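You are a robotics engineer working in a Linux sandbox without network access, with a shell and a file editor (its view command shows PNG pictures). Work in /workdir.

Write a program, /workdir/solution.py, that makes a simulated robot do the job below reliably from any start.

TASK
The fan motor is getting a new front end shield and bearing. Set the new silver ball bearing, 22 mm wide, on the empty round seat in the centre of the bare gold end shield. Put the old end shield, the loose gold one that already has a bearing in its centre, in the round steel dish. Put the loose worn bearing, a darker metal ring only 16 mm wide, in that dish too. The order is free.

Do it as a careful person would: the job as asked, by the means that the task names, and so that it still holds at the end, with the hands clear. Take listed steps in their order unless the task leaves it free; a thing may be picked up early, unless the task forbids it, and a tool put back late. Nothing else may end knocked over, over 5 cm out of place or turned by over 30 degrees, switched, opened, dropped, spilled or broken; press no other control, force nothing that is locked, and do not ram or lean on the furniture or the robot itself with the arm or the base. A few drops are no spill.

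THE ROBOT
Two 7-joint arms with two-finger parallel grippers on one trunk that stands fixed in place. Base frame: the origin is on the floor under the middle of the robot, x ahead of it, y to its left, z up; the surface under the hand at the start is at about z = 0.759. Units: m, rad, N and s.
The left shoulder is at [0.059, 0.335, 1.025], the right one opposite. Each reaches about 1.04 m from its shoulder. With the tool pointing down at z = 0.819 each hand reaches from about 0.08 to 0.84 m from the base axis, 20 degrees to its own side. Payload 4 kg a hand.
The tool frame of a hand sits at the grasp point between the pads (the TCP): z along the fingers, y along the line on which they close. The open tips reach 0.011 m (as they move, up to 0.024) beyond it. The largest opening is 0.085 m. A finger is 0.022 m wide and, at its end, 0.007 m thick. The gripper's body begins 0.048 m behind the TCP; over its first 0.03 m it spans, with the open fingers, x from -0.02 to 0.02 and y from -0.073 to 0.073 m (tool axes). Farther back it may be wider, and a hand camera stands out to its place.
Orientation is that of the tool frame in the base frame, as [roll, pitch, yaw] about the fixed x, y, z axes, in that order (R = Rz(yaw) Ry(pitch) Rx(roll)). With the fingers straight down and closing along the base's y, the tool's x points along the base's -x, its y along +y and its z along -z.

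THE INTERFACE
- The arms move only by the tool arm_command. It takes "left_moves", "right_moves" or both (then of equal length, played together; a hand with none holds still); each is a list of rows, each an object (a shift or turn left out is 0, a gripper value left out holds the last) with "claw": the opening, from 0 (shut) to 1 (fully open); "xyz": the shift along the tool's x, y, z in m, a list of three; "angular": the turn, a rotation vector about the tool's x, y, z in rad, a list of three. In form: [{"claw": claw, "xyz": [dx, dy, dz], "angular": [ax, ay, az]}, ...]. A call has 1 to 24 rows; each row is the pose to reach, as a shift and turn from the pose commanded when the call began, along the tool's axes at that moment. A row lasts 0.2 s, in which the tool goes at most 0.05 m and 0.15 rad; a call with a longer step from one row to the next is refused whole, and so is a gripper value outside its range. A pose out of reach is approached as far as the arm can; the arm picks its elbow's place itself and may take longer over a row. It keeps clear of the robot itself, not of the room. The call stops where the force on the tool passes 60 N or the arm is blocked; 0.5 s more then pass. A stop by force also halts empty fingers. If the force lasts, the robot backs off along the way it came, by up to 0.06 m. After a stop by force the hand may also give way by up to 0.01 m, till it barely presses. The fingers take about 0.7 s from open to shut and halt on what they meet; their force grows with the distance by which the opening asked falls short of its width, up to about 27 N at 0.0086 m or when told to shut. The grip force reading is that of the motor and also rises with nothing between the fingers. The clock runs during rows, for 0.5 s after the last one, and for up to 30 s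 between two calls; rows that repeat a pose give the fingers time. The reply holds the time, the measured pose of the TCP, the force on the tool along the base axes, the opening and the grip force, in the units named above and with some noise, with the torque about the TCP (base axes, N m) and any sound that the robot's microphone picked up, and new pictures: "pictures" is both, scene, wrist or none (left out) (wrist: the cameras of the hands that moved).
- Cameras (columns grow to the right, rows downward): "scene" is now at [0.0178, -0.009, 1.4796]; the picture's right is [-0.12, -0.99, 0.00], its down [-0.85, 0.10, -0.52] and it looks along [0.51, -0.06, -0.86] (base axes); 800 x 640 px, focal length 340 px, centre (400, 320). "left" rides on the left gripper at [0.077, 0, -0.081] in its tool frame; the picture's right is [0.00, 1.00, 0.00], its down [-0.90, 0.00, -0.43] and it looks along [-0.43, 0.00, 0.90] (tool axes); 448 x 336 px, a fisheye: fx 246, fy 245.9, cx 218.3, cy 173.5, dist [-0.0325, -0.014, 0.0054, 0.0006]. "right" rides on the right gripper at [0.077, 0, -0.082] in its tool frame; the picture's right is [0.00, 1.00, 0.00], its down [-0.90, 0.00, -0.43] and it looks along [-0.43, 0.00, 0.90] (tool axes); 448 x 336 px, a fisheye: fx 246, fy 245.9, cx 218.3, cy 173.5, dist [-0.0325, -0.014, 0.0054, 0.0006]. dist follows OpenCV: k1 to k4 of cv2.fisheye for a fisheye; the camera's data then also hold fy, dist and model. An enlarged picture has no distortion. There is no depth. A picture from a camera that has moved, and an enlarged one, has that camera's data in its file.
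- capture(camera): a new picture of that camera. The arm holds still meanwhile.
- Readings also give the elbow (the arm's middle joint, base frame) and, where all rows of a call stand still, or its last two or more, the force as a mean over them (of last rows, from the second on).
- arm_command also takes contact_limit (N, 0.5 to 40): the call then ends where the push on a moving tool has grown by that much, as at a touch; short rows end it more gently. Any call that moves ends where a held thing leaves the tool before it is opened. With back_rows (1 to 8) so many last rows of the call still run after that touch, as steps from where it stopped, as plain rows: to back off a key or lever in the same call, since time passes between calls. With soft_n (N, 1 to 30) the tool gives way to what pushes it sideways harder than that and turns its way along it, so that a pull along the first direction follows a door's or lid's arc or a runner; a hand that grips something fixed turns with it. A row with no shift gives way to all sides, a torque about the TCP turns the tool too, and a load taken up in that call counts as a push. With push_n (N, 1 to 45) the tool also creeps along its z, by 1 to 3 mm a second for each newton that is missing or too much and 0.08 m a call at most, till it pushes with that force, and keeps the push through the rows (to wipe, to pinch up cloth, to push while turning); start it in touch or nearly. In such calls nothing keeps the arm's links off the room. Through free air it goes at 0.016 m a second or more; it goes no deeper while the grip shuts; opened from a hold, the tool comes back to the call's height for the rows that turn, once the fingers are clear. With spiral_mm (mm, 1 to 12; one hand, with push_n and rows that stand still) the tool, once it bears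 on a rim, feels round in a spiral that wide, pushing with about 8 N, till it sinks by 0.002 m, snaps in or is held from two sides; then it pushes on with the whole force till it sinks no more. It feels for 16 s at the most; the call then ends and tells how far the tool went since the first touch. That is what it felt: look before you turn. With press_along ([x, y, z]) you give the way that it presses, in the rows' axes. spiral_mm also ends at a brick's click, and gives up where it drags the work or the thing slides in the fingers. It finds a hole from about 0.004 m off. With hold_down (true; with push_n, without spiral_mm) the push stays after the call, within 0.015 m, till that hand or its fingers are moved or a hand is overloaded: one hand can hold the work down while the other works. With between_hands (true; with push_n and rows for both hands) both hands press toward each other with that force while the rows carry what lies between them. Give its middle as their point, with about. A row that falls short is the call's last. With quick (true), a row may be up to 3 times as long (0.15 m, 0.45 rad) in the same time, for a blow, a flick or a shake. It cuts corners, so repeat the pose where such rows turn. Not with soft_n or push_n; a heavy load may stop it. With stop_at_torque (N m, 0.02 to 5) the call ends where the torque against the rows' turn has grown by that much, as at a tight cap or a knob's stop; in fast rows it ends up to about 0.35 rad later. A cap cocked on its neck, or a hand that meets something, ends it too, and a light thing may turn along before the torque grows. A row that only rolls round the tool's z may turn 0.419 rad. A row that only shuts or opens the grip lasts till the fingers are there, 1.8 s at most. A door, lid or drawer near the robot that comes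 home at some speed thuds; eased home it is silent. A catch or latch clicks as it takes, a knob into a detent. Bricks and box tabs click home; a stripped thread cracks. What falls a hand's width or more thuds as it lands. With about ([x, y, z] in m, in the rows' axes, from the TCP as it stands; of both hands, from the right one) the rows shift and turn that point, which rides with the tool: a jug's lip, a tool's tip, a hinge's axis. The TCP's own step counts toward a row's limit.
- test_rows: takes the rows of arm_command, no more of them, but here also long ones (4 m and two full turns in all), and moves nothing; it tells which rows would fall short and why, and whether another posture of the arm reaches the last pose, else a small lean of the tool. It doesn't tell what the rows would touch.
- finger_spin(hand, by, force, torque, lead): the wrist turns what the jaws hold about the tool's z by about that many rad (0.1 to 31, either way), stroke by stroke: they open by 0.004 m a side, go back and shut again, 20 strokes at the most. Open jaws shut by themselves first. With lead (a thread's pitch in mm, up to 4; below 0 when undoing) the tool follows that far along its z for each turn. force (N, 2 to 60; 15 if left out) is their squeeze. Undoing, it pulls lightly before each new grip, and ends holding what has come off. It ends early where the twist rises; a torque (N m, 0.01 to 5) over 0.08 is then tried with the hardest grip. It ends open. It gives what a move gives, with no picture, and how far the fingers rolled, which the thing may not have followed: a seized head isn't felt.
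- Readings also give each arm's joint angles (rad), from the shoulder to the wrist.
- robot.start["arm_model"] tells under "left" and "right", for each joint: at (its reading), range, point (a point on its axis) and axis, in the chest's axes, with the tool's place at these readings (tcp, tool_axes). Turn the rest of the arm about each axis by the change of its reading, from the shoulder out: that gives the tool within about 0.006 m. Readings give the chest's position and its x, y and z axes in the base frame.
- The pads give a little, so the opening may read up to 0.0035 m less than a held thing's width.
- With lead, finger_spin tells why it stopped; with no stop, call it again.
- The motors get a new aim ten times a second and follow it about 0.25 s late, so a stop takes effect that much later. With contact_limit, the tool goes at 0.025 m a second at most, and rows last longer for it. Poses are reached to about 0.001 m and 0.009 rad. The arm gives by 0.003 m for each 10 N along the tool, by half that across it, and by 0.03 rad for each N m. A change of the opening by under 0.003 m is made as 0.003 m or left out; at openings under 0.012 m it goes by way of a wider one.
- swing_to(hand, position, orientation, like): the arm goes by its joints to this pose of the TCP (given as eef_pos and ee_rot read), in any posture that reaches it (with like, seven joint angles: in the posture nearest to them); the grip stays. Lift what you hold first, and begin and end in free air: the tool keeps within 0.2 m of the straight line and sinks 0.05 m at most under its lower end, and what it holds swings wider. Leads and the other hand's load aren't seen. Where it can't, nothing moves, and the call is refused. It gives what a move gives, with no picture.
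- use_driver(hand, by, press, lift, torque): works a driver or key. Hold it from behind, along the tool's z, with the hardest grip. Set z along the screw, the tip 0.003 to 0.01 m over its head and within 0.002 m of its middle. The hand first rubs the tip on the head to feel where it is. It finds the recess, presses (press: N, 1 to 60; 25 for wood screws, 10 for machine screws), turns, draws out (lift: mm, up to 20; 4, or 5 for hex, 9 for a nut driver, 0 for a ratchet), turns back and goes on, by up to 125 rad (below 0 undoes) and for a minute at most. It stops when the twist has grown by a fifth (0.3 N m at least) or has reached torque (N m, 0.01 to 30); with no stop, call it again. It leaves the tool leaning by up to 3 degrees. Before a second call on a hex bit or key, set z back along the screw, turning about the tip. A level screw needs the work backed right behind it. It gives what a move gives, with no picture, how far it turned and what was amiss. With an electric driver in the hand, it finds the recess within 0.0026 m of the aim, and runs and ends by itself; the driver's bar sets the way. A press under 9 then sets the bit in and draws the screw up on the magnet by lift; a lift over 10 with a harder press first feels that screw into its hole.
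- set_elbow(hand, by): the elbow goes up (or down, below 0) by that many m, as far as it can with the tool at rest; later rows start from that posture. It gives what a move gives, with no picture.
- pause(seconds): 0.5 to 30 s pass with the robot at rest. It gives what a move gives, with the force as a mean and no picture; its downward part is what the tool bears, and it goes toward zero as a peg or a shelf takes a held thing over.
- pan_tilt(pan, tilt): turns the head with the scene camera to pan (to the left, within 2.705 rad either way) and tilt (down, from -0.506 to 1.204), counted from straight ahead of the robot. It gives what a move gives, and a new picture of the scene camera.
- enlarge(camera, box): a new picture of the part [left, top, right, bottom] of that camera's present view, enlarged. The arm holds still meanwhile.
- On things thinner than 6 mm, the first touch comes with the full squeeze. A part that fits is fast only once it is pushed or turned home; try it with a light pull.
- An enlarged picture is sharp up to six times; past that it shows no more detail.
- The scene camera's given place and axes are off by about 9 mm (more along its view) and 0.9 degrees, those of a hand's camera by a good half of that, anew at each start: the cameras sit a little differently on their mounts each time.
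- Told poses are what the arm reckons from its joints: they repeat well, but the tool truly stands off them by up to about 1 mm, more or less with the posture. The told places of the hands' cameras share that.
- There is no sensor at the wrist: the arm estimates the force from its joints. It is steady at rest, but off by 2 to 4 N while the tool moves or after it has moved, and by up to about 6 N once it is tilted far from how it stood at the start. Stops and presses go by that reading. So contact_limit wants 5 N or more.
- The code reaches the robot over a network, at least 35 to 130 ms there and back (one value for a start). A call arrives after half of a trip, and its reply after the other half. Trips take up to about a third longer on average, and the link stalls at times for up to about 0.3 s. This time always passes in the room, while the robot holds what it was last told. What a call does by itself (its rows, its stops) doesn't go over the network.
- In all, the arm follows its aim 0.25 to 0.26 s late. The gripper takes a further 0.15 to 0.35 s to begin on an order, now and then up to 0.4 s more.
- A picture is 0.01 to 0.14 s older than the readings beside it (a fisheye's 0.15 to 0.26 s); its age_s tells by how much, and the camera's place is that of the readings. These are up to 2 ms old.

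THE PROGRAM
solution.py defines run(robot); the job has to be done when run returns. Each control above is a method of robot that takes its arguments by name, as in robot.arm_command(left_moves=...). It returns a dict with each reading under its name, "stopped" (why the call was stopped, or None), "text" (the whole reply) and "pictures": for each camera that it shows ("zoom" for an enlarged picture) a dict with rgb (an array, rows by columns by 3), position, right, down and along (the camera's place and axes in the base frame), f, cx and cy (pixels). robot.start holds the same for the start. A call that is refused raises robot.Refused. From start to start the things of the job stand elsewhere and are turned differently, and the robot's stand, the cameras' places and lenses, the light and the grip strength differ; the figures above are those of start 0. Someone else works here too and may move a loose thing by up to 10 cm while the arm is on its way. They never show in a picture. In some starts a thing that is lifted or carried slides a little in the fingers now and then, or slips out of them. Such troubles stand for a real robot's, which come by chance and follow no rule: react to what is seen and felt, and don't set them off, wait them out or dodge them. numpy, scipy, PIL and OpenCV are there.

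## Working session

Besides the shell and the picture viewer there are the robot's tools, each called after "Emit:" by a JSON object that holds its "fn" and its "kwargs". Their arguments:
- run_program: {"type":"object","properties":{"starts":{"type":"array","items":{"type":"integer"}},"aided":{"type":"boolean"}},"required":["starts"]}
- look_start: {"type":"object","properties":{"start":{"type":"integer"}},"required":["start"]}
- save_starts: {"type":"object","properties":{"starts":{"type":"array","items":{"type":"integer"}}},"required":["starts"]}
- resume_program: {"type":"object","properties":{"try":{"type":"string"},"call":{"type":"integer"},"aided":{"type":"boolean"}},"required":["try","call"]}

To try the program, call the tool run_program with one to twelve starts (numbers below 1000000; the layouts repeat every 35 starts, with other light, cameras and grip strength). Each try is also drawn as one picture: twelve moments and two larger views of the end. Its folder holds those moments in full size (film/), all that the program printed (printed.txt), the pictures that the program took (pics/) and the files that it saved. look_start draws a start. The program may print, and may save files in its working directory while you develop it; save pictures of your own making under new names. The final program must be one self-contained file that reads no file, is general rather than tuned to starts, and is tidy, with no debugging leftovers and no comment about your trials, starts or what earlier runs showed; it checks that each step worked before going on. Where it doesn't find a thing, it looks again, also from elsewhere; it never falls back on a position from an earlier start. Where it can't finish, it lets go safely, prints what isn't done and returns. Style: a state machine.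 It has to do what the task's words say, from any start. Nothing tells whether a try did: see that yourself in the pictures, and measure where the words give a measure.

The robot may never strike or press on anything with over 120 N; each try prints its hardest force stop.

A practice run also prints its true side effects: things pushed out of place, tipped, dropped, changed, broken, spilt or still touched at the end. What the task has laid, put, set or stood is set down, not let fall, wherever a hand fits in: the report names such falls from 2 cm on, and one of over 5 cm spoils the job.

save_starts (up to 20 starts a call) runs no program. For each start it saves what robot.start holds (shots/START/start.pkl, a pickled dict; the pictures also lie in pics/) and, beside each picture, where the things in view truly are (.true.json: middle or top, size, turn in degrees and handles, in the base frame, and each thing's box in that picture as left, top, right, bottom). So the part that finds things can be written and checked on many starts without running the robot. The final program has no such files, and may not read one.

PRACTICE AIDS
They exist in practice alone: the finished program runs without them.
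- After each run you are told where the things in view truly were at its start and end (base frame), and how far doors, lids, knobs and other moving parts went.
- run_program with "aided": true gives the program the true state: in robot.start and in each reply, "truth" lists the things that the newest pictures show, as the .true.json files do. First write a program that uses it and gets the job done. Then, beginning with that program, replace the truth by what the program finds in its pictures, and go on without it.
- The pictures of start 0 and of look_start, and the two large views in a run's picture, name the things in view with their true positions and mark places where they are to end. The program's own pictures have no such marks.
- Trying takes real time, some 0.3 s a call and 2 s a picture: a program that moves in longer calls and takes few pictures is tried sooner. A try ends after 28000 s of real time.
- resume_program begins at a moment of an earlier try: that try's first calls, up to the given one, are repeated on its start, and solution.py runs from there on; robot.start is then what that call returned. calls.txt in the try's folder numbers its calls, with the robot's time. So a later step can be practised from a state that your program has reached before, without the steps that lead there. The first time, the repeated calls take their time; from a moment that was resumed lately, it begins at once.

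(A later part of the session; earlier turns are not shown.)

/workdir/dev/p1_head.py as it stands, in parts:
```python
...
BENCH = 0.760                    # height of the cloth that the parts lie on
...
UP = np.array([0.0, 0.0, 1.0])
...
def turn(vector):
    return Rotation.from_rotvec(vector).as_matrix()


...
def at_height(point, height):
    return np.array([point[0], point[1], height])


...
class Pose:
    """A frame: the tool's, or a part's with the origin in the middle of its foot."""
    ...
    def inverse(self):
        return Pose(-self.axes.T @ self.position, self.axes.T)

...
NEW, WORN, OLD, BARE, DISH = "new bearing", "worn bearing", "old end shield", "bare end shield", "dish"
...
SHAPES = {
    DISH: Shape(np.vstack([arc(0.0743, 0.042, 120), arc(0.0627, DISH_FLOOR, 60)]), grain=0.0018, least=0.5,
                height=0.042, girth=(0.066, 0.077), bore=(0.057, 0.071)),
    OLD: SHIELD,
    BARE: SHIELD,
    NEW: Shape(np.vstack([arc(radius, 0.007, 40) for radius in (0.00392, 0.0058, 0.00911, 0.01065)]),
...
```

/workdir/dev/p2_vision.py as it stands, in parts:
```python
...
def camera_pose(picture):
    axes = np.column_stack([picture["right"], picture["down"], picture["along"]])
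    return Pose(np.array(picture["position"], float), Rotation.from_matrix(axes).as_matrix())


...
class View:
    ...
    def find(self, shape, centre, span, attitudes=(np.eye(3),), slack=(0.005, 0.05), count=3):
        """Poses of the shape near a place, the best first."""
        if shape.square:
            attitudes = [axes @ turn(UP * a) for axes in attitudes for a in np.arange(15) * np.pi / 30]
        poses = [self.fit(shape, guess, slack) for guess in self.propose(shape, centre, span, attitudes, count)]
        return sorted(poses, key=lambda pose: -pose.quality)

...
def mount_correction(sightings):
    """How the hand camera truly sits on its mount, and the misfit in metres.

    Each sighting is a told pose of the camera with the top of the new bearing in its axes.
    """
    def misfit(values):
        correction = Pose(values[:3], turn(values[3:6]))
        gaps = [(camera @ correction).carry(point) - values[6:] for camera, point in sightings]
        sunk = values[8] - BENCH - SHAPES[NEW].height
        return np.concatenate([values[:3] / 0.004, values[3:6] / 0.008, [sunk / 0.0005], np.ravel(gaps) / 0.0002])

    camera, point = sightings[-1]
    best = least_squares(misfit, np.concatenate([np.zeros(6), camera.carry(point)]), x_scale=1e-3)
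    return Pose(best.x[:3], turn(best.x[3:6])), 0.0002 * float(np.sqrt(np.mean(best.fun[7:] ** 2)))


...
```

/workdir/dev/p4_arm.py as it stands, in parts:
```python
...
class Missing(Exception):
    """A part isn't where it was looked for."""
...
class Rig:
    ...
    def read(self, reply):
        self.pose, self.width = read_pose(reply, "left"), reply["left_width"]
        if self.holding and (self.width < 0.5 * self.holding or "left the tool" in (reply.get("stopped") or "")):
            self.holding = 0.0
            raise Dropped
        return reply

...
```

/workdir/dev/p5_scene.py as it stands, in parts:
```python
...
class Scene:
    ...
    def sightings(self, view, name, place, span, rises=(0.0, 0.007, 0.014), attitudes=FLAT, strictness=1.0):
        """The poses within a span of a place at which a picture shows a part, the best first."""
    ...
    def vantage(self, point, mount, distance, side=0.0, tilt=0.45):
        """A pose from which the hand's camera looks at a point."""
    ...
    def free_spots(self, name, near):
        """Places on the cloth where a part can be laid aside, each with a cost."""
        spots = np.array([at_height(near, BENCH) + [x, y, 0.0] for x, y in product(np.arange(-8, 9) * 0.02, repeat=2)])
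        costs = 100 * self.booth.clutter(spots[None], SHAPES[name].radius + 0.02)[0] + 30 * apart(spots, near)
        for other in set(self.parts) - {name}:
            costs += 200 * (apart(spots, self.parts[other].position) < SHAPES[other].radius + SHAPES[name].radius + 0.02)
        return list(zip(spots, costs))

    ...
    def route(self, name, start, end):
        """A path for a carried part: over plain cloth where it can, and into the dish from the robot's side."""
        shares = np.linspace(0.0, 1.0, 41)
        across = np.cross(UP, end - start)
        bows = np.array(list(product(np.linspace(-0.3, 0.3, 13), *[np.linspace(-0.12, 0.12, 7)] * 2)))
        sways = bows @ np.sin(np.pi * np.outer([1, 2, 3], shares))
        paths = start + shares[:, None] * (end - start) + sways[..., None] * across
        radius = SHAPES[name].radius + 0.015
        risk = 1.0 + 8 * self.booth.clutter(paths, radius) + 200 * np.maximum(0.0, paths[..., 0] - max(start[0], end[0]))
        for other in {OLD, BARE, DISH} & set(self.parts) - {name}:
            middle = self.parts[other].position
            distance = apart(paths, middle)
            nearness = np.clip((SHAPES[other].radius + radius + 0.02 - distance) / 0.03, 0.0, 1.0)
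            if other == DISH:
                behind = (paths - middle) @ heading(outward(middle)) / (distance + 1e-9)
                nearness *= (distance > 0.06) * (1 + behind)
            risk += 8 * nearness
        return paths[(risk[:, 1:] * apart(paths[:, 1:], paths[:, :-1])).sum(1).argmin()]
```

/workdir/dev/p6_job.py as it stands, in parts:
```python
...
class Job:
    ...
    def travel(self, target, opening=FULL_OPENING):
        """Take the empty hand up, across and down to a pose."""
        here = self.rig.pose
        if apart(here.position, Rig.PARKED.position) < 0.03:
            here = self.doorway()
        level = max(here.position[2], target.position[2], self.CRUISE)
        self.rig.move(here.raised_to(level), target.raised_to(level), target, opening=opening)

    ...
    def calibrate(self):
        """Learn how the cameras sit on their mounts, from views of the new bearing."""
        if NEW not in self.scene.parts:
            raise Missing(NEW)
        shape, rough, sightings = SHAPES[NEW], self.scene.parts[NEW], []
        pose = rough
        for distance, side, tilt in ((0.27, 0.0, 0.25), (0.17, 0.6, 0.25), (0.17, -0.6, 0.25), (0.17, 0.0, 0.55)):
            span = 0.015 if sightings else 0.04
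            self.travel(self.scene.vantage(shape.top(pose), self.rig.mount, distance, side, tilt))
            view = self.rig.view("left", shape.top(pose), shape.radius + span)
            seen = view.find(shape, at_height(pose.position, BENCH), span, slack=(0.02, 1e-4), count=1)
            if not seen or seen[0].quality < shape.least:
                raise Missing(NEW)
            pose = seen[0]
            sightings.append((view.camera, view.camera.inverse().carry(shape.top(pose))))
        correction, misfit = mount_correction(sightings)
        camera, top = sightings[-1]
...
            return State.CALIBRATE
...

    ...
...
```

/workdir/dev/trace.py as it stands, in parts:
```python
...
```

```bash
        self.scene.parts[NEW] = Pose(at_height((camera @ correction).carry(top), BENCH))
        self.tries["calibration"] += 1
        if misfit > 0.0005 and self.tries["calibration"] < 3:
            return State.CALIBRATE
        self.rig.corrections["left"], self.calibrated = correction, True
        shift = (self.scene.parts[NEW].position - rough.position) * [1, 1, 0]
        if np.linalg.norm(shift) < 0.035:
            self.rig.corrections["scene"] = Pose(shift @ camera_pose(self.rig.lenses["scene"]).axes)
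            head = View(self.rig.lenses["scene"], self.rig.corrections["scene"])
            self.scene.booth = Booth(head, self.scene.booth.back + shift[0])
            for name in set(self.scene.parts) - {NEW}:
                self.scene.parts[name] = self.scene.parts[name].shifted(shift)
        return State.CHOOSE

    def choose(self):
        """Go on with the part in work, then with any other that isn't yet seen in its place."""
        if not self.calibrated and NEW not in self.given_up:
            return State.CALIBRATE
        for name in (self.name, *DESTINATION):
            if name and name not in self.checked and name not in self.given_up:
                self.name = name
                return State.INSPECT
        return State.LEAVE

    def inspect(self):
        """Measure the part and its destination; it is to be taken unless it lies there."""
        name, host = self.name, DESTINATION[self.name]
        self.visit(host)
        parts = self.scene.parts
        beside = name in parts and apart(parts[name].position, parts[host].position) < SHAPES[host].radius
        if not (beside and self.look(name, 0.02)):
            self.visit(name)
        if self.scene.is_in_place(name):
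            self.checked.add(name)
        elif self.tries[name] >= self.MOST_TRIES:
            self.given_up[name] = "it could not be taken or would not stay"
        else:
            return State.GRASP
        return State.CHOOSE

    def grasp(self):
        name, shape = self.name, SHAPES[self.name]
        self.tries[name] += 1
        stance, before = self.scene.grasp(name), self.scene.parts[name]
        back = stance.tool.axes[:, 2] / stance.tool.axes[2, 2]
        self.travel(stance.tool.shifted(0.06 * back), stance.opening)
        touched = self.rig.move(stance.tool.shifted((shape.height + 0.006) * back), stride=0.005, touch=8)
        if not touched:
            if not self.look(name, 0.012) or apart(self.scene.parts[name].position, before.position) > 0.005:
                self.rig.move(stance.tool.shifted(0.06 * back))
                return State.INSPECT
            part = self.scene.parts[name]
            tool = stance.tool.shifted(part.position - before.position)
            touched = self.rig.move(tool, stride=0.003, touch=8)
        if not touched:
            self.rig.settle(tool)
            self.rig.grip(0.0)
            if abs(self.rig.width - shape.width) < 0.004:
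                self.held = self.rig.pose.inverse() @ part
                self.held.position[1] = 0.0
                self.rig.holding = shape.width
                self.checked.clear()
                self.scene.bearing_brought |= name == NEW
                way = self.scene.way_out(name, tool, self.held)
                self.rig.move(self.rig.pose.shifted(way * max(0.02, CARRY_HEIGHT - part.position[2])), stride=0.012)
                return State.CARRY
            self.rig.grip(stance.opening)
        self.scene.failures.append(stance.tool)
        self.rig.move(self.rig.pose.shifted(0.06 * back), stride=0.015)
        return State.INSPECT

    def carry(self):
        """Bring the part over its destination, and make sure that this is still there."""
        name, host = self.name, DESTINATION[self.name]
        self.carry_to(self.scene.release(name, self.held, self.scene.spots(name)).tool)
        before = self.scene.parts[host]
        if not self.look(host, 0.02):
            self.carry_to(self.rig.pose.shifted(-0.1 * heading(outward(before.position))))
            if not self.look(host, 0.12):
                raise Missing(host)
        if apart(self.scene.parts[host].position, before.position) > 0.01:
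            return State.CARRY
        return State.SET_DOWN

    def set_down(self):
        self.measure_hold()
        self.stance = self.scene.release(self.name, self.held, self.scene.spots(self.name))
        self.carry_to(self.stance.tool)
        if self.lower_and_release():
            return State.CHOOSE
        self.tries[self.name] += 1
        return State.CARRY if self.tries[self.name] < self.MOST_TRIES else State.LAY_ASIDE

    def lay_aside(self):
        """Free the hand: set the part down on plain cloth."""
        self.measure_hold()
        self.stance = self.scene.release(self.name, self.held, self.scene.free_spots(self.name, self.rig.pose.position))
        self.carry_to(self.stance.tool)
        return State.CHOOSE if self.lower_and_release() else State.LAY_ASIDE

    def search(self):
        """Look for a missing part from more and more places, and check each lead from close by."""
        name, parts, booth = self.wanted, self.scene.parts, self.scene.booth
        self.searches[name] += 1
        last = parts.pop(name, None)

        def views():
            around = [] if last is None else [last.position + [x, y, 0.0] for x, y in product((0.05, -0.05), repeat=2)]
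            sweep = [np.array([x, y, BENCH]) for x, y in product((0.55, 0.7, 0.85), np.linspace(booth.left - 0.12, booth.right + 0.12, 4))]
            for places, pan in ((around, 0.0), (sweep, 0.15)):
                for place in places:
                    self.travel(self.scene.vantage(at_height(place, BENCH), self.rig.mount, 0.32))
                    yield self.rig.view("left", at_height(place, BENCH), 0.09 + SHAPES[name].radius), place, 0.09
                for view, place in self.head_views(pan):
                    yield view, place, 0.22

        for view, place, span in views() if self.searches[name] <= self.MOST_SEARCHES else ():
            for lead in self.scene.sightings(view, name, place, span, (0.0, 0.014), strictness=0.8)[:2]:
                parts[name] = lead
                try:
                    self.visit(name, sides=(0.0,))
                    return State.CHOOSE
                except Missing:
                    del parts[name]
        for part, host in DESTINATION.items():
            if name in (part, host):
                self.given_up[part] = f"the {name} was not found"
        return State.CHOOSE

    def recover(self):
        """After a slip or a collision: rise clear, and note where a lost part has fallen."""
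        here = self.rig.pose
        if self.rig.holding:
            self.rig.move(here.shifted(0.02 * UP), stride=0.01)
            return State.LAY_ASIDE
        if self.rig.width < 0.004 and self.held:
            self.scene.parts[self.name] = Pose(at_height((here @ self.held).position, BENCH))
        self.rig.move(here.raised_to(max(here.position[2] + 0.01, self.CRUISE)), stride=0.015)
        return State.CHOOSE

    def leave(self):
        """Let go of anything still held, and take the hand out of the booth."""
        if self.rig.holding:
            self.lay_aside()
            return State.LEAVE
        self.park()
        return State.END


def run(robot):
    Job(robot).run()
E
cat > dev/trace.py <<'E'


# ---- development tracing (not part of the final program)
import pickle, builtins
_log = open('log.txt', 'w')
def L(*a):
    builtins.print(*a, file=_log); _log.flush()
_TN={NEW:'new ball bearing',WORN:'worn bearing',OLD:'front end shield',BARE:'bare end shield',DISH:'steel parts dish'}
class _Proxy:
    def __init__(s, robot):
        s._r = robot; s.start = robot.start; s.Refused = robot.Refused; s.truth = {}; s.n = 0; s.t = 0; s.job = None
    def __getattr__(s, k):
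        f = getattr(s._r, k)
        def g(**kw):
            s.n += 1
            try: rep = f(**kw)
            except s._r.Refused as e:
                L('   REFUSED', k, str(e)[:200]); builtins.print('REFUSED', k, str(e)[:100]); raise
            for t in rep.get('truth') or []: s.truth[t['name']] = t
            s.t = rep.get('t', s.t); s.rep = rep
            if k in ('arm_command', 'swing_to'):
                L('   #%d t%.1f' % (s.n, s.t), k[:3], len(kw.get('left_moves', [])), kw.get('contact_limit', ''), np.round(rep['left_eef_pos'], 4), 'rot', np.round(rep['left_ee_rot'][1:], 2), 'w', rep['left_width'], 'f', np.round(rep['left_ft_force']), 'q6 %.2f' % rep['left_joint angles'][5], 'el', np.round(rep['left_elbow'], 2), str(rep['stopped'] or '')[:110])
            return rep
        return g
def _wrap(cls, name, after):
    f = getattr(cls, name)
    def g(self, *a, **k):
        r = f(self, *a, **k); after(self, r, *a, **k); return r
    setattr(cls, name, g)
def _err(name, pose):
    t = _P.truth.get(_TN[name])
    if not t: return ''
    return 'err %s tilt %s' % (np.round(1000 * (pose.position - [t['centre'][0], t['centre'][1], t['foot_top_z'][0]]), 1), t.get('tilt'))
def _view(self, v, camera, point, radius, blockers=()):
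    pickle.dump({'pic': v.picture, 'camera': (v.camera.position, v.camera.axes), 'clear': v.clear.astype(bool), 'truth': _P.truth, 'point': point,
                 'parts': {k: (p.position, p.axes) for k, p in _P.job.scene.parts.items()}}, open('v%03d.pkl' % _P.n, 'wb'))
    L('   view v%03d' % _P.n, camera, np.round(point, 3), round(radius, 3))
_wrap(Rig, 'view', _view)
_wrap(Scene, 'sightings', lambda s, r, view, name, *a, **k: L('   see', name, *['%s q%.2f sl%.0f %s' % (np.round(p.position, 4), p.quality, np.degrees(p.slant), _err(name, p)) for p in r[:2]]))
_wrap(Scene, 'grasp', lambda s, r, name: L('   grasp plan', name, 'cost %.1f' % r.cost, 'open %.3f' % r.opening, np.round(r.tool.position, 4), 'tilt %.0f az %.0f' % (180 - np.degrees(r.tool.slant), np.degrees(r.tool.yaw))))
_wrap(Scene, 'release', lambda s, r, name, *a: L('   release plan', name, 'cost %.1f' % r.cost, 'open %.3f' % r.opening, np.round(r.tool.position, 4), 'tilt %.0f az %.0f' % (180 - np.degrees(r.tool.slant), np.degrees(r.tool.yaw))))
_wrap(Job, 'measure_hold', lambda s, r: L('   hold', np.round(s.held.position * 1000, 1), 'slant %.1f' % np.degrees((s.rig.pose @ s.held).slant), _err(s.name, s.rig.pose @ s.held)))
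_mc = mount_correction
def mount_correction(sightings):
    r = _mc(sightings); L('   mount', np.round(r[0].position * 1000, 1), 'misfit %.2f' % (r[1] * 1000)); return r
_seq = []
def _state(name):
    f = getattr(Job, name)
    def g(self):
        L('==', name.upper(), self.name, 't%.0f' % _P.t, '#%d' % _P.n)
        if name in ('grasp', 'search', 'lay_aside', 'calibrate'): _seq.append(name[:3] + ':' + str(self.wanted if name == 'search' else self.name)[:3])
        try: return f(self)
        except Exception as e:
            L('   !!', type(e).__name__, e.args); _seq.append('%s(%s#%d)' % (type(e).__name__, name, _P.n)); raise
    setattr(Job, name, g)
for _s in State:
    if _s is not State.END: _state(_s.name.lower())
def run(robot):
    global _P
    _P = _Proxy(robot); job = _P.job = Job(_P)
    job.run()
    L('booth', job.scene.booth.left, job.scene.booth.right, job.scene.booth.back)
    p = job.scene.parts
    builtins.print(' '.join(_seq), 't%.0f' % _P.t, 'seat off %.1f' % (1000 * apart(p[NEW].position, p[BARE].position)) if NEW in p and BARE in p else '')
E
cat > dev/build.sh <<'E'
#!/bin/bash
# build.sh [final]
cd /workdir; cat dev/p1_head.py dev/p2_vision.py dev/p3_hand.py dev/p4_arm.py dev/p5_scene.py dev/p6_job.py > dev/final.py
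if [ "$1" = final ]; then cp dev/final.py solution.py; else cat dev/final.py dev/trace.py > solution.py; fi
python3 -c "import ast;ast.parse(open('solution.py').read())"; wc -l dev/final.py
E
chmod +x dev/build.sh; dev/build.sh
cat > dev/ev.py <<'E'
import pickle,glob,time,sys
exec(open('/workdir/dev/final.py').read())
TN={NEW:'new ball bearing',WORN:'worn bearing',OLD:'front end shield',BARE:'bare end shield',DISH:'steel parts dish'}
def load(pat): return pickle.load(open(sorted(glob.glob(pat))[0],'rb'))
def foot(t): return np.array([t['centre'][0],t['centre'][1],t['foot_top_z'][0]])
I=Pose(np.zeros(3))
s=pickle.load(open('/workdir/shots/0/start.pkl','rb'))
MOUNT=read_pose(s,'left').inverse()@camera_pose(s['pictures']['left'])
def vload(f):
    d=load(f); v=View(d['pic'],I); v.camera=Pose(*d['camera']); v.clear=d['clear'].astype(np.float32)
    sc=Scene(); sc.parts={k:Pose(*p) for k,p in d['parts'].items()}
    return v,sc,d
def draw(v,shape,p,im=None):
    if im is None:
        im=v.picture['rgb'].copy(); im[v.clear<0.5]=im[v.clear<0.5]//2+np.uint8([0,50,0])
    if p is None: return im
    tol=max(0.9,0.5*shape.grain*v.scale(p.position))
    uv,n,o,f,vis=v.edges_near(shape,p,1.5*tol)
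    for q,g in zip(uv,f&(abs(o)<tol)): cv2.circle(im,(int(round(q[0])),int(round(q[1]))),1,(0,255,0) if g else (255,0,0),-1)
    return im
def grid(ims,cols,size=400):
    ims=[cv2.resize(cv2.copyMakeBorder(i,0,max(i.shape[:2])-i.shape[0],0,max(i.shape[:2])-i.shape[1],0),(size,size),interpolation=cv2.INTER_AREA) for i in ims]
    while len(ims)%cols: ims.append(ims[0]*0)
    cv2.imwrite('/workdir/pics/m.png',np.vstack([np.hstack(ims[i:i+cols]) for i in range(0,len(ims),cols)])[:,:,::-1])
def true_scene(r):
    d=load(r+'/00_scene.pkl'); sc=Scene(); v=View(d['pic'],I); T={}
    for f in sorted(glob.glob(r+'/0[0-5]*.pkl')): T.update(load(f)['truth'])
    sc.parts={n:Pose(foot(T[TN[n]]),turn(UP*np.radians(T[TN[n]]['yaw']))) for n in SHAPES}
    sc.booth=Booth(v,sc.parts[OLD].position[0]+0.02)
    return sc,v
E
cat > dev/e6.py <<'E'
from ev import *
ims=[]
for r in sorted(glob.glob('runs/00[78]_start*')):
    sc,v=true_scene(r); F=sc.parts[OLD].position; b=sc.booth
    print(r[-2:],'F',F[:2],'walls %.3f %.3f'%(b.left-F[1],b.right-F[1]))
    im=v.picture['rgb'].copy()
    for n in DESTINATION:
        t0=time.time(); g=sc.grasp(n); t1=time.time(); p=sc.parts[n]; held=g.tool.inverse()@p
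        rel=sc.release(n,held,sc.spots(n)); t2=time.time(); goal=rel.tool@held
        path=sc.route(n,p.position,at_height(goal.position,BENCH)); t3=time.time()
        loc=(Pose(p.position,turn(UP*g.tool.yaw)).inverse()@g.tool).carry(np.array([-PAD_HALF,0,tip_reach(SHAPES[n].width)]))
        print('   ',n[:4],'grasp c%.0f tilt %.0f az %.0f lead %.1f op %.3f'%(g.cost,180-np.degrees(g.tool.slant),np.degrees(g.tool.yaw),-loc[0]*1000,g.opening),'| rel c%.0f az %.0f op %.3f'%(rel.cost,np.degrees(rel.tool.yaw),rel.opening),np.round((goal.position-sc.parts[DESTINATION[n]].position)*1000),'way',np.round(sc.way_out(n,g.tool,held),1),'t %.2f %.2f %.2f'%(t1-t0,t2-t1,t3-t2))
        cv2.polylines(im,[np.int32(v.project(path))],False,(255,0,0),1)
        sc.parts[n]=goal
    q=v.project(F); ims.append(im[int(q[1])-50:int(q[1])+100,int(q[0])-70:int(q[0])+170])
cv2.imwrite('pics/m.png',cv2.resize(np.vstack([np.hstack(ims[i:i+3]) for i in range(0,9,3)]),None,fx=2,fy=2)[:,:,::-1])
E
python3 dev/e6.py
```

```text
1053 dev/final.py
33 F [0.84  0.001] walls 0.331 -0.389
    worn grasp c7 tilt 37 az -19 lead 2.0 op 0.030 | rel c0 az -40 op 0.026 [ 29. -25.  14.] way [0. 0. 1.] t 0.66 0.01 0.01
    old  grasp c11 tilt 37 az -38 lead 6.0 op 0.085 | rel c4 az -40 op 0.080 [-9.  8. 14.] way [0. 0. 1.] t 0.16 0.14 0.01
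    new  grasp c2 tilt 13 az -23 lead 5.0 op 0.036 | rel c7 az -29 op 0.032 [0. 0. 7.] way [0. 0. 1.] t 0.08 0.02 0.01
15 F [0.79  0.001] walls 0.311 -0.405
    worn grasp c7 tilt 33 az -7 lead 2.0 op 0.030 | rel c0 az -44 op 0.026 [ 27. -26.  14.] way [0. 0. 1.] t 0.55 0.01 0.01
    old  grasp c11 tilt 37 az -38 lead 6.0 op 0.085 | rel c4 az -44 op 0.080 [-9.  8. 14.] way [0. 0. 1.] t 0.06 0.06 0.01
    new  grasp c2 tilt 13 az -23 lead 5.0 op 0.036 | rel c7 az -30 op 0.032 [0. 0. 7.] way [0. 0. 1.] t 0.04 0.01 0.01
16 F [0.74  0.101] walls 0.323 -0.405
    worn grasp c11 tilt 33 az -1 lead 2.0 op 0.030 | rel c0 az -39 op 0.026 [ 29. -24.  14.] way [0. 0. 1.] t 0.33 0.01 0.01
    old  grasp c14 tilt 33 az -38 lead 6.0 op 0.085 | rel c3 az -39 op 0.080 [-9.  8. 14.] way [0. 0. 1.] t 0.08 0.07 0.01
    new  grasp c2 tilt 13 az -16 lead 5.0 op 0.036 | rel c7 az -27 op 0.032 [0. 0. 7.] way [0. 0. 1.] t 0.04 0.01 0.01
17 F [0.84  0.101] walls 0.307 -0.417
    worn grasp c6 tilt 33 az -10 lead 2.0 op 0.030 | rel c0 az -35 op 0.026 [ 31. -22.  14.] way [0. 0. 1.] t 0.33 0.01 0.01
    old  grasp c11 tilt 37 az -38 lead 6.0 op 0.085 | rel c4 az -35 op 0.080 [-10.   7.  14.] way [0. 0. 1.] t 0.08 0.07 0.01
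    new  grasp c2 tilt 13 az -14 lead 5.0 op 0.036 | rel c7 az -22 op 0.032 [0. 0. 7.] way [0. 0. 1.] t 0.04 0.01 0.01
t2 F [0.74  0.051] walls 0.329 -0.411
    worn grasp c6 tilt 30 az -15 lead 2.0 op 0.030 | rel c0 az -43 op 0.026 [ 28. -26.  14.] way [0. 0. 1.] t 0.21 0.01 0.01
    old  grasp c13 tilt 33 az -38 lead 6.0 op 0.085 | rel c2 az -43 op 0.080 [-9.  8. 14.] way [0. 0. 1.] t 0.06 0.04 0.01
    new  grasp c2 tilt 13 az -21 lead 5.0 op 0.036 | rel c7 az -28 op 0.032 [0. 0. 7.] way [0. 0. 1.] t 0.04 0.01 0.01
20 F [0.79  0.051] walls 0.321 -0.395
    worn grasp c9 tilt 37 az -15 lead 2.0 op 0.030 | rel c0 az -44 op 0.026 [ 27. -26.  14.] way [0. 0. 1.] t 0.35 0.01 0.01
    old  grasp c11 tilt 37 az -38 lead 6.0 op 0.085 | rel c4 az -44 op 0.080 [-9.  8. 14.] way [0. 0. 1.] t 0.06 0.05 0.01
    new  grasp c2 tilt 13 az -18 lead 5.0 op 0.036 | rel c7 az -26 op 0.032 [0. 0. 7.] way [0. 0. 1.] t 0.03 0.01 0.01
27 F [0.74  0.001] walls 0.323 -0.405
    worn grasp c10 tilt 33 az 4 lead 2.0 op 0.030 | rel c1 az -49 op 0.026 [ 20. -23.  14.] way [0. 0. 1.] t 0.35 0.01 0.01
    old  grasp c12 tilt 37 az -38 lead 6.0 op 0.085 | rel c4 az -49 op 0.080 [-12.  14.  14.] way [0. 0. 1.] t 0.06 0.04 0.01
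    new  grasp c2 tilt 13 az -26 lead 5.0 op 0.036 | rel c7 az -32 op 0.032 [0. 0. 7.] way [0. 0. 1.] t 0.03 0.01 0.01
31 F [0.84  0.051] walls 0.297 -0.415
    worn grasp c7 tilt 37 az -14 lead 2.0 op 0.030 | rel c0 az -39 op 0.026 [ 29. -24.  14.] way [0. 0. 1.] t 0.36 0.01 0.01
    old  grasp c11 tilt 37 az -38 lead 6.0 op 0.085 | rel c4 az -39 op 0.080 [-9.  8. 14.] way [0. 0. 1.] t 0.07 0.06 0.01
    new  grasp c4 tilt 16 az -42 lead 5.0 op 0.036 | rel c7 az -25 op 0.032 [0. 0. 7.] way [0. 0. 1.] t 0.05 0.01 0.01
t7 F [0.74  0.101] walls 0.319 -0.405
    worn grasp c6 tilt 30 az -11 lead 2.0 op 0.030 | rel c0 az -39 op 0.026 [ 29. -24.  14.] way [0. 0. 1.] t 0.20 0.01 0.01
    old  grasp c14 tilt 33 az -38 lead 6.0 op 0.085 | rel c3 az -39 op 0.080 [-9.  8. 14.] way [0. 0. 1.] t 0.08 0.07 0.01
    new  grasp c2 tilt 13 az -17 lead 5.0 op 0.036 | rel c7 az -26 op 0.032 [0. 0. 7.] way [0. 0. 1.] t 0.04 0.01 0.01
```

View /workdir/pics/m.png

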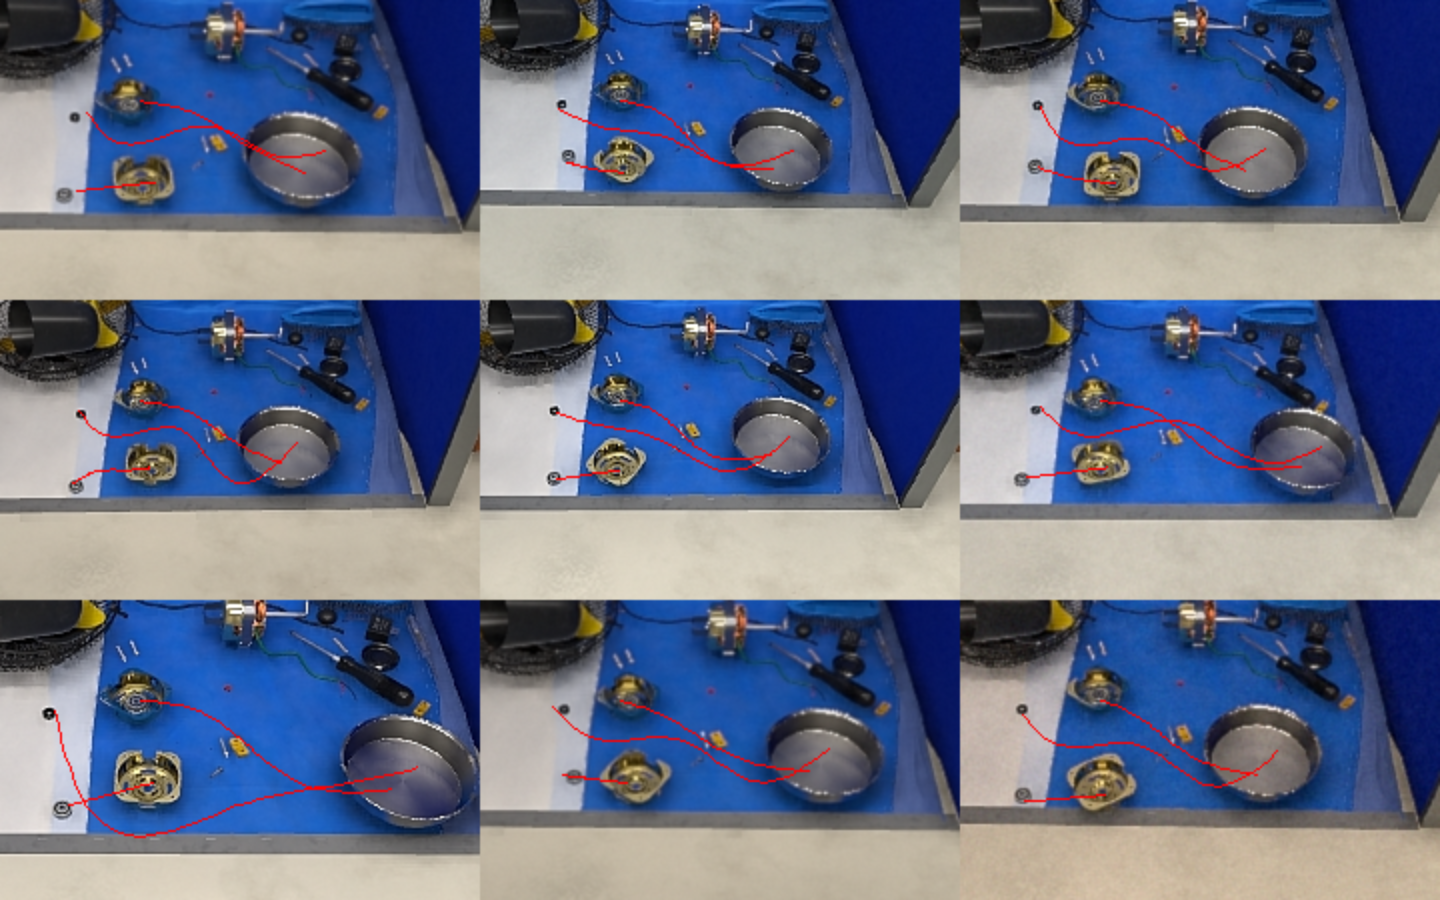

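```bash
cd /workdir; wc -l dev/p[1-6]*.py
```

```text
  163 dev/p1_head.py
  189 dev/p2_vision.py
   63 dev/p3_hand.py
  113 dev/p4_arm.py
  189 dev/p5_scene.py
  336 dev/p6_job.py
 1053 total
```

Emit:
{"fn": "run_program", "kwargs": {"starts": [0], "aided": true}}

```text
start 0: the program ran to its end; ended at 245 s after 174 calls; force stops 0; side effects: none; picture: runs/009_start0/film.png
truly, at the start (base frame, m): worn bearing middle [0.727, 0.192, 0.763], turned -90.0 degrees; steel parts dish middle [0.615, -0.12, 0.781], turned -90.0 degrees; front end shield middle [0.74, 0.101, 0.772], turned -38.0 degrees; dish top [0.615, -0.12, 0.774], turned -90.0 degrees; new ball bearing middle [0.572, 0.2, 0.763], turned -58.0 degrees; bearing seat top [0.582, 0.099, 0.767], turned -152.0 degrees; bare end shield middle [0.582, 0.099, 0.772], turned -152.0 degrees; left front guard clip middle [0.748, 0.292, 0.838], turned to 90.0 degrees (shut 0.0, open 90.0); motor cover middle [0.814, 0.236, 0.865], turned -3.0 degrees; plain yoke clamp middle [0.668, -0.021, 0.763], turned 22.0 degrees; motor cowl middle [0.851, 0.205, 0.815], turned -95.0 degrees; right front guard clip middle [0.854, 0.122, 0.815], turned to 90.0 degrees (shut 0.0, open 90.0)
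truly, at the end (base frame, m): worn bearing middle [0.646, -0.145, 0.777], turned -115.0 degrees; steel parts dish middle [0.615, -0.12, 0.781], turned -90.0 degrees; front end shield middle [0.606, -0.113, 0.786], turned -40.0 degrees; dish top [0.615, -0.12, 0.774], turned -90.0 degrees; new ball bearing middle [0.582, 0.099, 0.771], turned -68.0 degrees; bearing seat top [0.582, 0.099, 0.767], turned -152.0 degrees; meter switch middle [0.616, -0.51, 0.782], turned to 0.0 degrees (shut 0.0, open 90.0); left front guard clip middle [0.748, 0.292, 0.838], turned to 90.0 degrees (shut 0.0, open 90.0)
truly, parts that move: left front guard clip turns from 0 (shut) to 90 (open) degrees: 90 at the start, 90 to 90 on the way, 90 at the end; right front guard clip turns from 0 (shut) to 90 (open) degrees: 90 at the start, 90 to 90 on the way, 90 at the end; meter switch turns from 0 (shut) to 90 (open) degrees: 0 at the start, 0 to 0 on the way, 0 at the end; rotor shaft turns from 0 (shut) to 360 (open) degrees: 0 at the start, 0 to 0 on the way, 0 at the end
cal:Non Missing(calibrate#15) sea:new cal:Non Missing(calibrate#30) sea:new cal:Non Missing(calibrate#45) sea:new cal:Non gra:wor gra:old gra:new t245 seat off 0.3
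```

```bash
cd /workdir; cut -c1-190 runs/009_start0/log.txt | sed -n '1,32p'; echo ...; grep -n "== CHOOSE" runs/009_start0/log.txt | sed -n 4p; awk '/== GRASP worn/,/== GRASP old/' runs/009_start0/log.txt | cut -c1-200
```

```text
== PREPARE None t0 #0
   #1 t4.0 arm 0  [0.4803 0.2535 1.0224] rot [ 0.   -3.14] w 0.0851 f [0. 0. 1.] q6 1.28 el [0.2  0.37 1.42] 
   #2 t5.8 arm 6  [0.3298 0.2536 1.0495] rot [ 0.   -3.14] w 0.0851 f [ 0.  0. -0.] q6 1.29 el [0.04 0.33 1.44] 
   #3 t13.8 swi 0  [0.3704 0.4202 1.0205] rot [-0.26 -0.  ] w 0.0851 f [-0. -1.  2.] q6 0.93 el [0.02 0.33 1.44] 
== SURVEY None t14 #3
   view v007 scene [0.72  0.218 0.76 ] 0.22
   view v009 scene [ 0.72  -0.114  0.76 ] 0.22
   see dish
   see dish [ 0.6058 -0.1212  0.7605] q0.93 sl1 err [-9.2 -1.2  0.5] tilt 0
   see old end shield [0.7306 0.0993 0.76  ] q0.56 sl0 err [-9.4 -1.7 -0. ] tilt 0
   see old end shield [0.73   0.0989 0.7604] q0.69 sl1 err [-10.   -2.1   0.4] tilt 0
   see bare end shield [0.5738 0.0972 0.76  ] q0.88 sl0 err [-8.2 -1.8 -0. ] tilt 0
   see bare end shield [0.5755 0.0975 0.7574] q0.96 sl0 err [-6.5 -1.5 -2.6] tilt 0
   see new bearing [0.5638 0.1974 0.76  ] q0.81 sl0 err [-8.2 -2.6 -0. ] tilt 0
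   see new bearing
   see worn bearing [0.7173 0.1887 0.76  ] q0.80 sl0 err [-9.7 -3.3 -0. ] tilt 0
   see worn bearing [ 0.7158 -0.2511  0.76  ] q0.47 sl0 err [ -11.2 -443.1    0. ] tilt 0
== CALIBRATE None t19 #9
   #10 t31.4 arm 17  [0.5621 0.1978 0.9355] rot [-0.25 -0.26] w 0.0851 f [-2. -1.  2.] q6 0.76 el [0.25 0.33 1.4 ] 
   view v012 left [0.564 0.197 0.767] 0.051
   #13 t35.3 arm 10  [0.5425 0.1918 0.8479] rot [-0.25  0.33] w 0.0851 f [-2.  0.  2.] q6 0.57 el [0.28 0.26 1.38] 
   view v015 left [0.563 0.2   0.779] 0.026
   !! Missing ('new bearing',)
== SEARCH None t36 #15
   #16 t39.5 arm 12  [0.5782 0.2529 0.9734] rot [-0.45 -0.16] w 0.0851 f [-2. -0.  2.] q6 0.55 el [0.19 0.34 1.42] 
   view v018 left [0.614 0.247 0.76 ] 0.101
   see new bearing [0.5602 0.1984 0.7675] q1.00 sl1 err [-11.8  -1.6   7.5] tilt 0
   #19 t43.2 arm 8  [0.531  0.205  0.8733] rot [-0.4  -0.26] w 0.0851 f [-1. -1.  3.] q6 0.27 el [0.24 0.31 1.41] 
   view v021 left [0.56  0.199 0.775] 0.051
   see new bearing [0.5625 0.2    0.7701] q1.00 sl0 err [-9.5  0.  10.1] tilt 0
== CHOOSE None t44 #21
== CALIBRATE None t44 #21
...
74:== CHOOSE None t101 #63
== GRASP worn bearing t111 #69
   grasp plan worn bearing cost 11.2 open 0.030 [0.7194 0.1919 0.7869] tilt 33 az -1
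   #70 t114.2 arm 5  [0.6794 0.1918 0.8476] rot [-0.58 -0.02] w 0.0296 f [-2.  1.  1.] q6 0.22 el [0.32 0.27 1.35] 
   #71 t117.2 arm 12 8 [0.712  0.1926 0.7977] rot [-0.58 -0.02] w 0.0296 f [-1.  1.  0.] q6 0.14 el [0.36 0.24 1.31] 
   view v073 left [0.726 0.192 0.766] 0.02
   see worn bearing [0.7261 0.1918 0.76  ] q0.93 sl0 err [-0.9 -0.2 -0. ] tilt 0
   #74 t120.1 arm 5 8 [0.7198 0.1924 0.787 ] rot [-0.57 -0.01] w 0.0296 f [-2. -0.  1.] q6 0.16 el [0.37 0.25 1.3 ] 
   #75 t121.7 arm 3  [0.7197 0.1922 0.7868] rot [-0.57 -0.01] w 0.016 f [-2. -0.  1.] q6 0.16 el [0.37 0.25 1.3 ] 
   #76 t123.3 arm 5  [0.7192 0.1923 0.8425] rot [-0.57 -0.01] w 0.0157 f [1. 0. 2.] q6 0.32 el [0.35 0.28 1.33] 
== CARRY worn bearing t123 #76
   release plan worn bearing cost 0.0 open 0.026 [ 0.6394 -0.1398  0.8008] tilt 33 az -39
   #77 t128.4 arm 22  [ 0.6392 -0.1396  0.8425] rot [-0.58 -0.68] w 0.0157 f [-4.  1.  0.] q6 0.49 el [0.38 0.2  1.27] 
   view v079 left [ 0.615 -0.12   0.802] 0.094
   see dish [ 0.6148 -0.1205  0.76  ] q0.93 sl0 err [-0.2 -0.5  0. ] tilt 0
== SET_DOWN worn bearing t130 #79
   view v081 left [ 0.644 -0.144  0.822] 0.02
   hold [-9.6  0.5 27. ] slant 1.9 err [-1.1 -0.2 -1.3] tilt 3
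   release plan worn bearing cost 0.0 open 0.026 [ 0.6403 -0.1402  0.802 ] tilt 31 az -39
   #82 t131.8 arm 1  [ 0.6396 -0.1406  0.843 ] rot [-0.55 -0.7 ] w 0.0157 f [-1.  0.  0.] q6 0.55 el [0.39 0.21 1.26] 
   #83 t133.8 arm 7 8 [ 0.6404 -0.1404  0.8095] rot [-0.55 -0.69] w 0.0157 f [-1.  1.  2.] q6 0.48 el [0.39 0.19 1.25] 
   #84 t136.0 arm 10 6 [ 0.6406 -0.1404  0.8011] rot [-0.55 -0.69] w 0.0157 f [-4. -0.  2.] q6 0.46 el [0.39 0.19 1.24] stopped in row 8 (left hand): the force on the tool changed by as much as was as
   #85 t137.6 arm 3  [ 0.6407 -0.1404  0.8011] rot [-0.55 -0.69] w 0.0256 f [-3. -0.  2.] q6 0.46 el [0.39 0.19 1.24] 
   #86 t138.8 arm 3  [ 0.6406 -0.1398  0.8436] rot [-0.55 -0.69] w 0.0256 f [-2. -0.  1.] q6 0.55 el [0.38 0.2  1.26] 
== CHOOSE worn bearing t139 #86
== INSPECT worn bearing t139 #86
   #87 t140.8 arm 7  [ 0.5874 -0.0983  0.9239] rot [-0.46 -0.68] w 0.0848 f [-2. -1.  2.] q6 0.75 el [0.34 0.24 1.32] 
   view v089 left [ 0.615 -0.121  0.802] 0.114
   see dish [ 0.6152 -0.1196  0.76  ] q0.96 sl0 err [0.2 0.4 0. ] tilt 0
   view v091 left [ 0.644 -0.145  0.779] 0.028
   see worn bearing [ 0.6449 -0.144   0.774 ] q0.93 sl0 err [-1.1  1.   0. ] tilt 0
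== CHOOSE worn bearing t143 #91
== INSPECT old end shield t143 #91
   #92 t144.6 arm 3  [ 0.5873 -0.098   0.9245] rot [-0.45 -0.68] w 0.0848 f [-3. -0.  1.] q6 0.77 el [0.35 0.25 1.32] 
   view v094 left [ 0.615 -0.12   0.802] 0.114
   see dish [ 0.6152 -0.1199  0.76  ] q0.95 sl0 err [0.2 0.1 0. ] tilt 0
   #95 t148.6 arm 10  [0.7051 0.1111 0.8973] rot [-0.45 -0.34] w 0.0848 f [-0.  0.  1.] q6 0.69 el [0.36 0.34 1.32] 
   view v097 left [0.738 0.099 0.784] 0.085
   see old end shield [0.7387 0.1017 0.7586] q0.84 sl0 err [-1.3  0.7 -1.4] tilt 0
== GRASP old end shield t150 #97
```

```bash
cd /workdir; grep -E "mount" runs/009_start0/log.txt; awk '/== GRASP old/,/booth/' runs/009_start0/log.txt | grep -v "view v" | cut -c1-150 | grep -E "see|hold|plan|stopped|=="; python3 - <<'E'
s=open('/workdir/dev/p6_job.py').read()
a=s.index("        shape, rough, sightings = SHAPES[NEW]"); b=s.index("        shift = (self.scene.parts[NEW].position - rough")
s=s[:a]+'''        shape, rough, sightings = SHAPES[NEW], self.scene.parts[NEW], []
        for distance, side, tilt in ((0.27, 0.0, 0.25), (0.17, 0.6, 0.25), (0.17, -0.6, 0.25), (0.17, 0.0, 0.55)):
            top, span = shape.top(self.scene.parts[NEW]), 0.025 if sightings else 0.04
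            self.travel(self.scene.vantage(top, self.rig.mount, distance, side, tilt))
            view = self.rig.view("left", top, shape.radius + span)
            seen = [pose for rise in (-0.01, 0.0, 0.01)
                    for pose in view.find(shape, at_height(top, BENCH + rise), span, slack=(0.03, 1e-4), count=1)
                    if pose.quality > shape.least]
            if not seen:
                raise Missing(NEW)
            top = shape.top(max(seen, key=lambda pose: pose.quality))
            sightings.append((camera_pose(view.picture), view.camera.inverse().carry(top)))
            self.rig.corrections["left"], top, misfit = mount_correction(sightings)
            self.scene.parts[NEW] = Pose(at_height(top, BENCH))
            if misfit > 0.0006:
                self.rig.corrections["left"] = Pose(np.zeros(3))
                raise Missing(NEW)
        self.calibrated = True
'''+s[b:]
open('/workdir/dev/p6_job.py','w').write(s)
s=open('/workdir/dev/p2_vision.py').read()
s=s.replace('''"""How the hand camera truly sits on its mount, and the misfit in metres.''','''"""How the hand camera truly sits on its mount, where the bearing's top then is, and the misfit.''')
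s=s.replace("return Pose(best.x[:3], turn(best.x[3:6])), 0.0002","return Pose(best.x[:3], turn(best.x[3:6])), best.x[6:], 0.0002")
s=s.replace("values[:3] / 0.004, values[3:6] / 0.008","values[:3] / 0.005, values[3:6] / 0.008")
open('/workdir/dev/p2_vision.py','w').write(s)
s=open('/workdir/dev/trace.py').read()
s=s.replace("'misfit %.2f' % (r[1] * 1000))","np.round(np.degrees(Rotation.from_matrix(r[0].axes).as_rotvec()), 2), 'misfit %.2f' % (r[2] * 1000), _err(NEW, Pose(r[1] - 0.007 * UP)))")
open('/workdir/dev/trace.py','w').write(s)
s=open('/workdir/dev/p5_scene.py').read()
s=s.replace("for other in {OLD, BARE, DISH} & set(self.parts) - {name}:","for other in set(self.parts) - {name}:")
open('/workdir/dev/p5_scene.py','w').write(s)
E
dev/build.sh
```

```text
   mount [-1.5 -6.  10.3] misfit 0.13
== GRASP old end shield t150 #97
   grasp plan old end shield cost 14.0 open 0.085 [0.7339 0.1053 0.7864] tilt 33 az -38
   see old end shield [0.7388 0.1012 0.7589] q0.84 sl1 err [-1.2  0.2 -1.1] tilt 0
== CARRY old end shield t162 #104
   release plan old end shield cost 2.0 open 0.080 [ 0.6012 -0.1084  0.8019] tilt 32 az -39
   see dish [ 0.6152 -0.1198  0.76  ] q0.91 sl0 err [0.2 0.2 0. ] tilt 0
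== SET_DOWN old end shield t167 #107
   hold [-9.1  0.6 26.7] slant 0.3 err [-1.3  0.5  0.2] tilt 1
   release plan old end shield cost 3.1 open 0.080 [ 0.6011 -0.1076  0.8014] tilt 32 az -39
   #112 t173.6 arm 11 6 [ 0.602  -0.1082  0.8007] rot [-0.57 -0.69] w 0.0691 f [-2. -0.  2.] q6 0.22 el [0.34 0.17 1.29] stopped in row 9 (left hand):
== CHOOSE old end shield t176 #114
== INSPECT old end shield t176 #114
   see dish [ 0.6151 -0.1197  0.76  ] q0.97 sl0 err [0.1 0.3 0. ] tilt 0
   see old end shield
   see old end shield [ 0.6057 -0.1129  0.7719] q0.69 sl1 err [-0.3  0.1 -2.1] tilt 0
== CHOOSE old end shield t183 #122
== INSPECT worn bearing t183 #122
   see dish [ 0.615  -0.1198  0.76  ] q0.96 sl0 err [0.  0.2 0. ] tilt 0
   see worn bearing [ 0.6447 -0.1443  0.774 ] q0.92 sl0 err [-1.3  0.7  0. ] tilt 0
== CHOOSE worn bearing t188 #127
== INSPECT new bearing t188 #127
   see bare end shield [0.5812 0.0988 0.7586] q0.92 sl1 err [-0.8 -0.2 -1.4] tilt 0
   see new bearing [0.5708 0.1999 0.76  ] q0.97 sl0 err [-1.2 -0.1 -0. ] tilt 0
== GRASP new bearing t195 #133
   grasp plan new bearing cost 2.4 open 0.036 [0.5693 0.2003 0.7869] tilt 16 az -15
   see new bearing [0.571  0.1999 0.76  ] q0.98 sl0 err [-1.  -0.1 -0. ] tilt 0
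== CARRY new bearing t208 #142
   release plan new bearing cost 7.6 open 0.032 [0.5791 0.0998 0.7923] tilt 16 az -24
   see bare end shield [0.5811 0.0991 0.7594] q0.88 sl0 err [-0.9  0.1 -0.6] tilt 0
== SET_DOWN new bearing t211 #145
   hold [-5.1  0.5 26.5] slant 0.2 err [-1.3  0.4 -0.7] tilt 0
   release plan new bearing cost 8.7 open 0.032 [0.5792 0.1005 0.7934] tilt 16 az -24
   #152 t218.9 arm 11 6 [0.5791 0.1005 0.794 ] rot [-0.28 -0.43] w 0.0211 f [-1.  0.  1.] q6 0.49 el [0.36 0.3  1.32] stopped in row 7 (left hand): th
== CHOOSE new bearing t222 #154
== INSPECT new bearing t222 #154
   see bare end shield [0.5814 0.0995 0.7585] q0.91 sl1 err [-0.6  0.5 -1.5] tilt 0
   see new bearing [0.5812 0.0994 0.7657] q1.00 sl0 err [-0.8  0.4 -1.3] tilt 0
== CHOOSE new bearing t226 #159
== INSPECT worn bearing t226 #159
   see dish [ 0.615  -0.1199  0.76  ] q0.94 sl0 err [0.  0.1 0. ] tilt 0
   see worn bearing [ 0.6447 -0.1443  0.774 ] q0.92 sl0 err [-1.3  0.7  0. ] tilt 0
== CHOOSE worn bearing t232 #164
== INSPECT old end shield t232 #164
   see dish [ 0.6151 -0.1196  0.76  ] q0.94 sl0 err [ 0.1  0.4 -0. ] tilt 0
   see old end shield
   see old end shield [ 0.6057 -0.113   0.772 ] q0.70 sl1 err [-0.3  0.  -2. ] tilt 0
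== CHOOSE old end shield t238 #172
== LEAVE old end shield t238 #172
1053 dev/final.py
```

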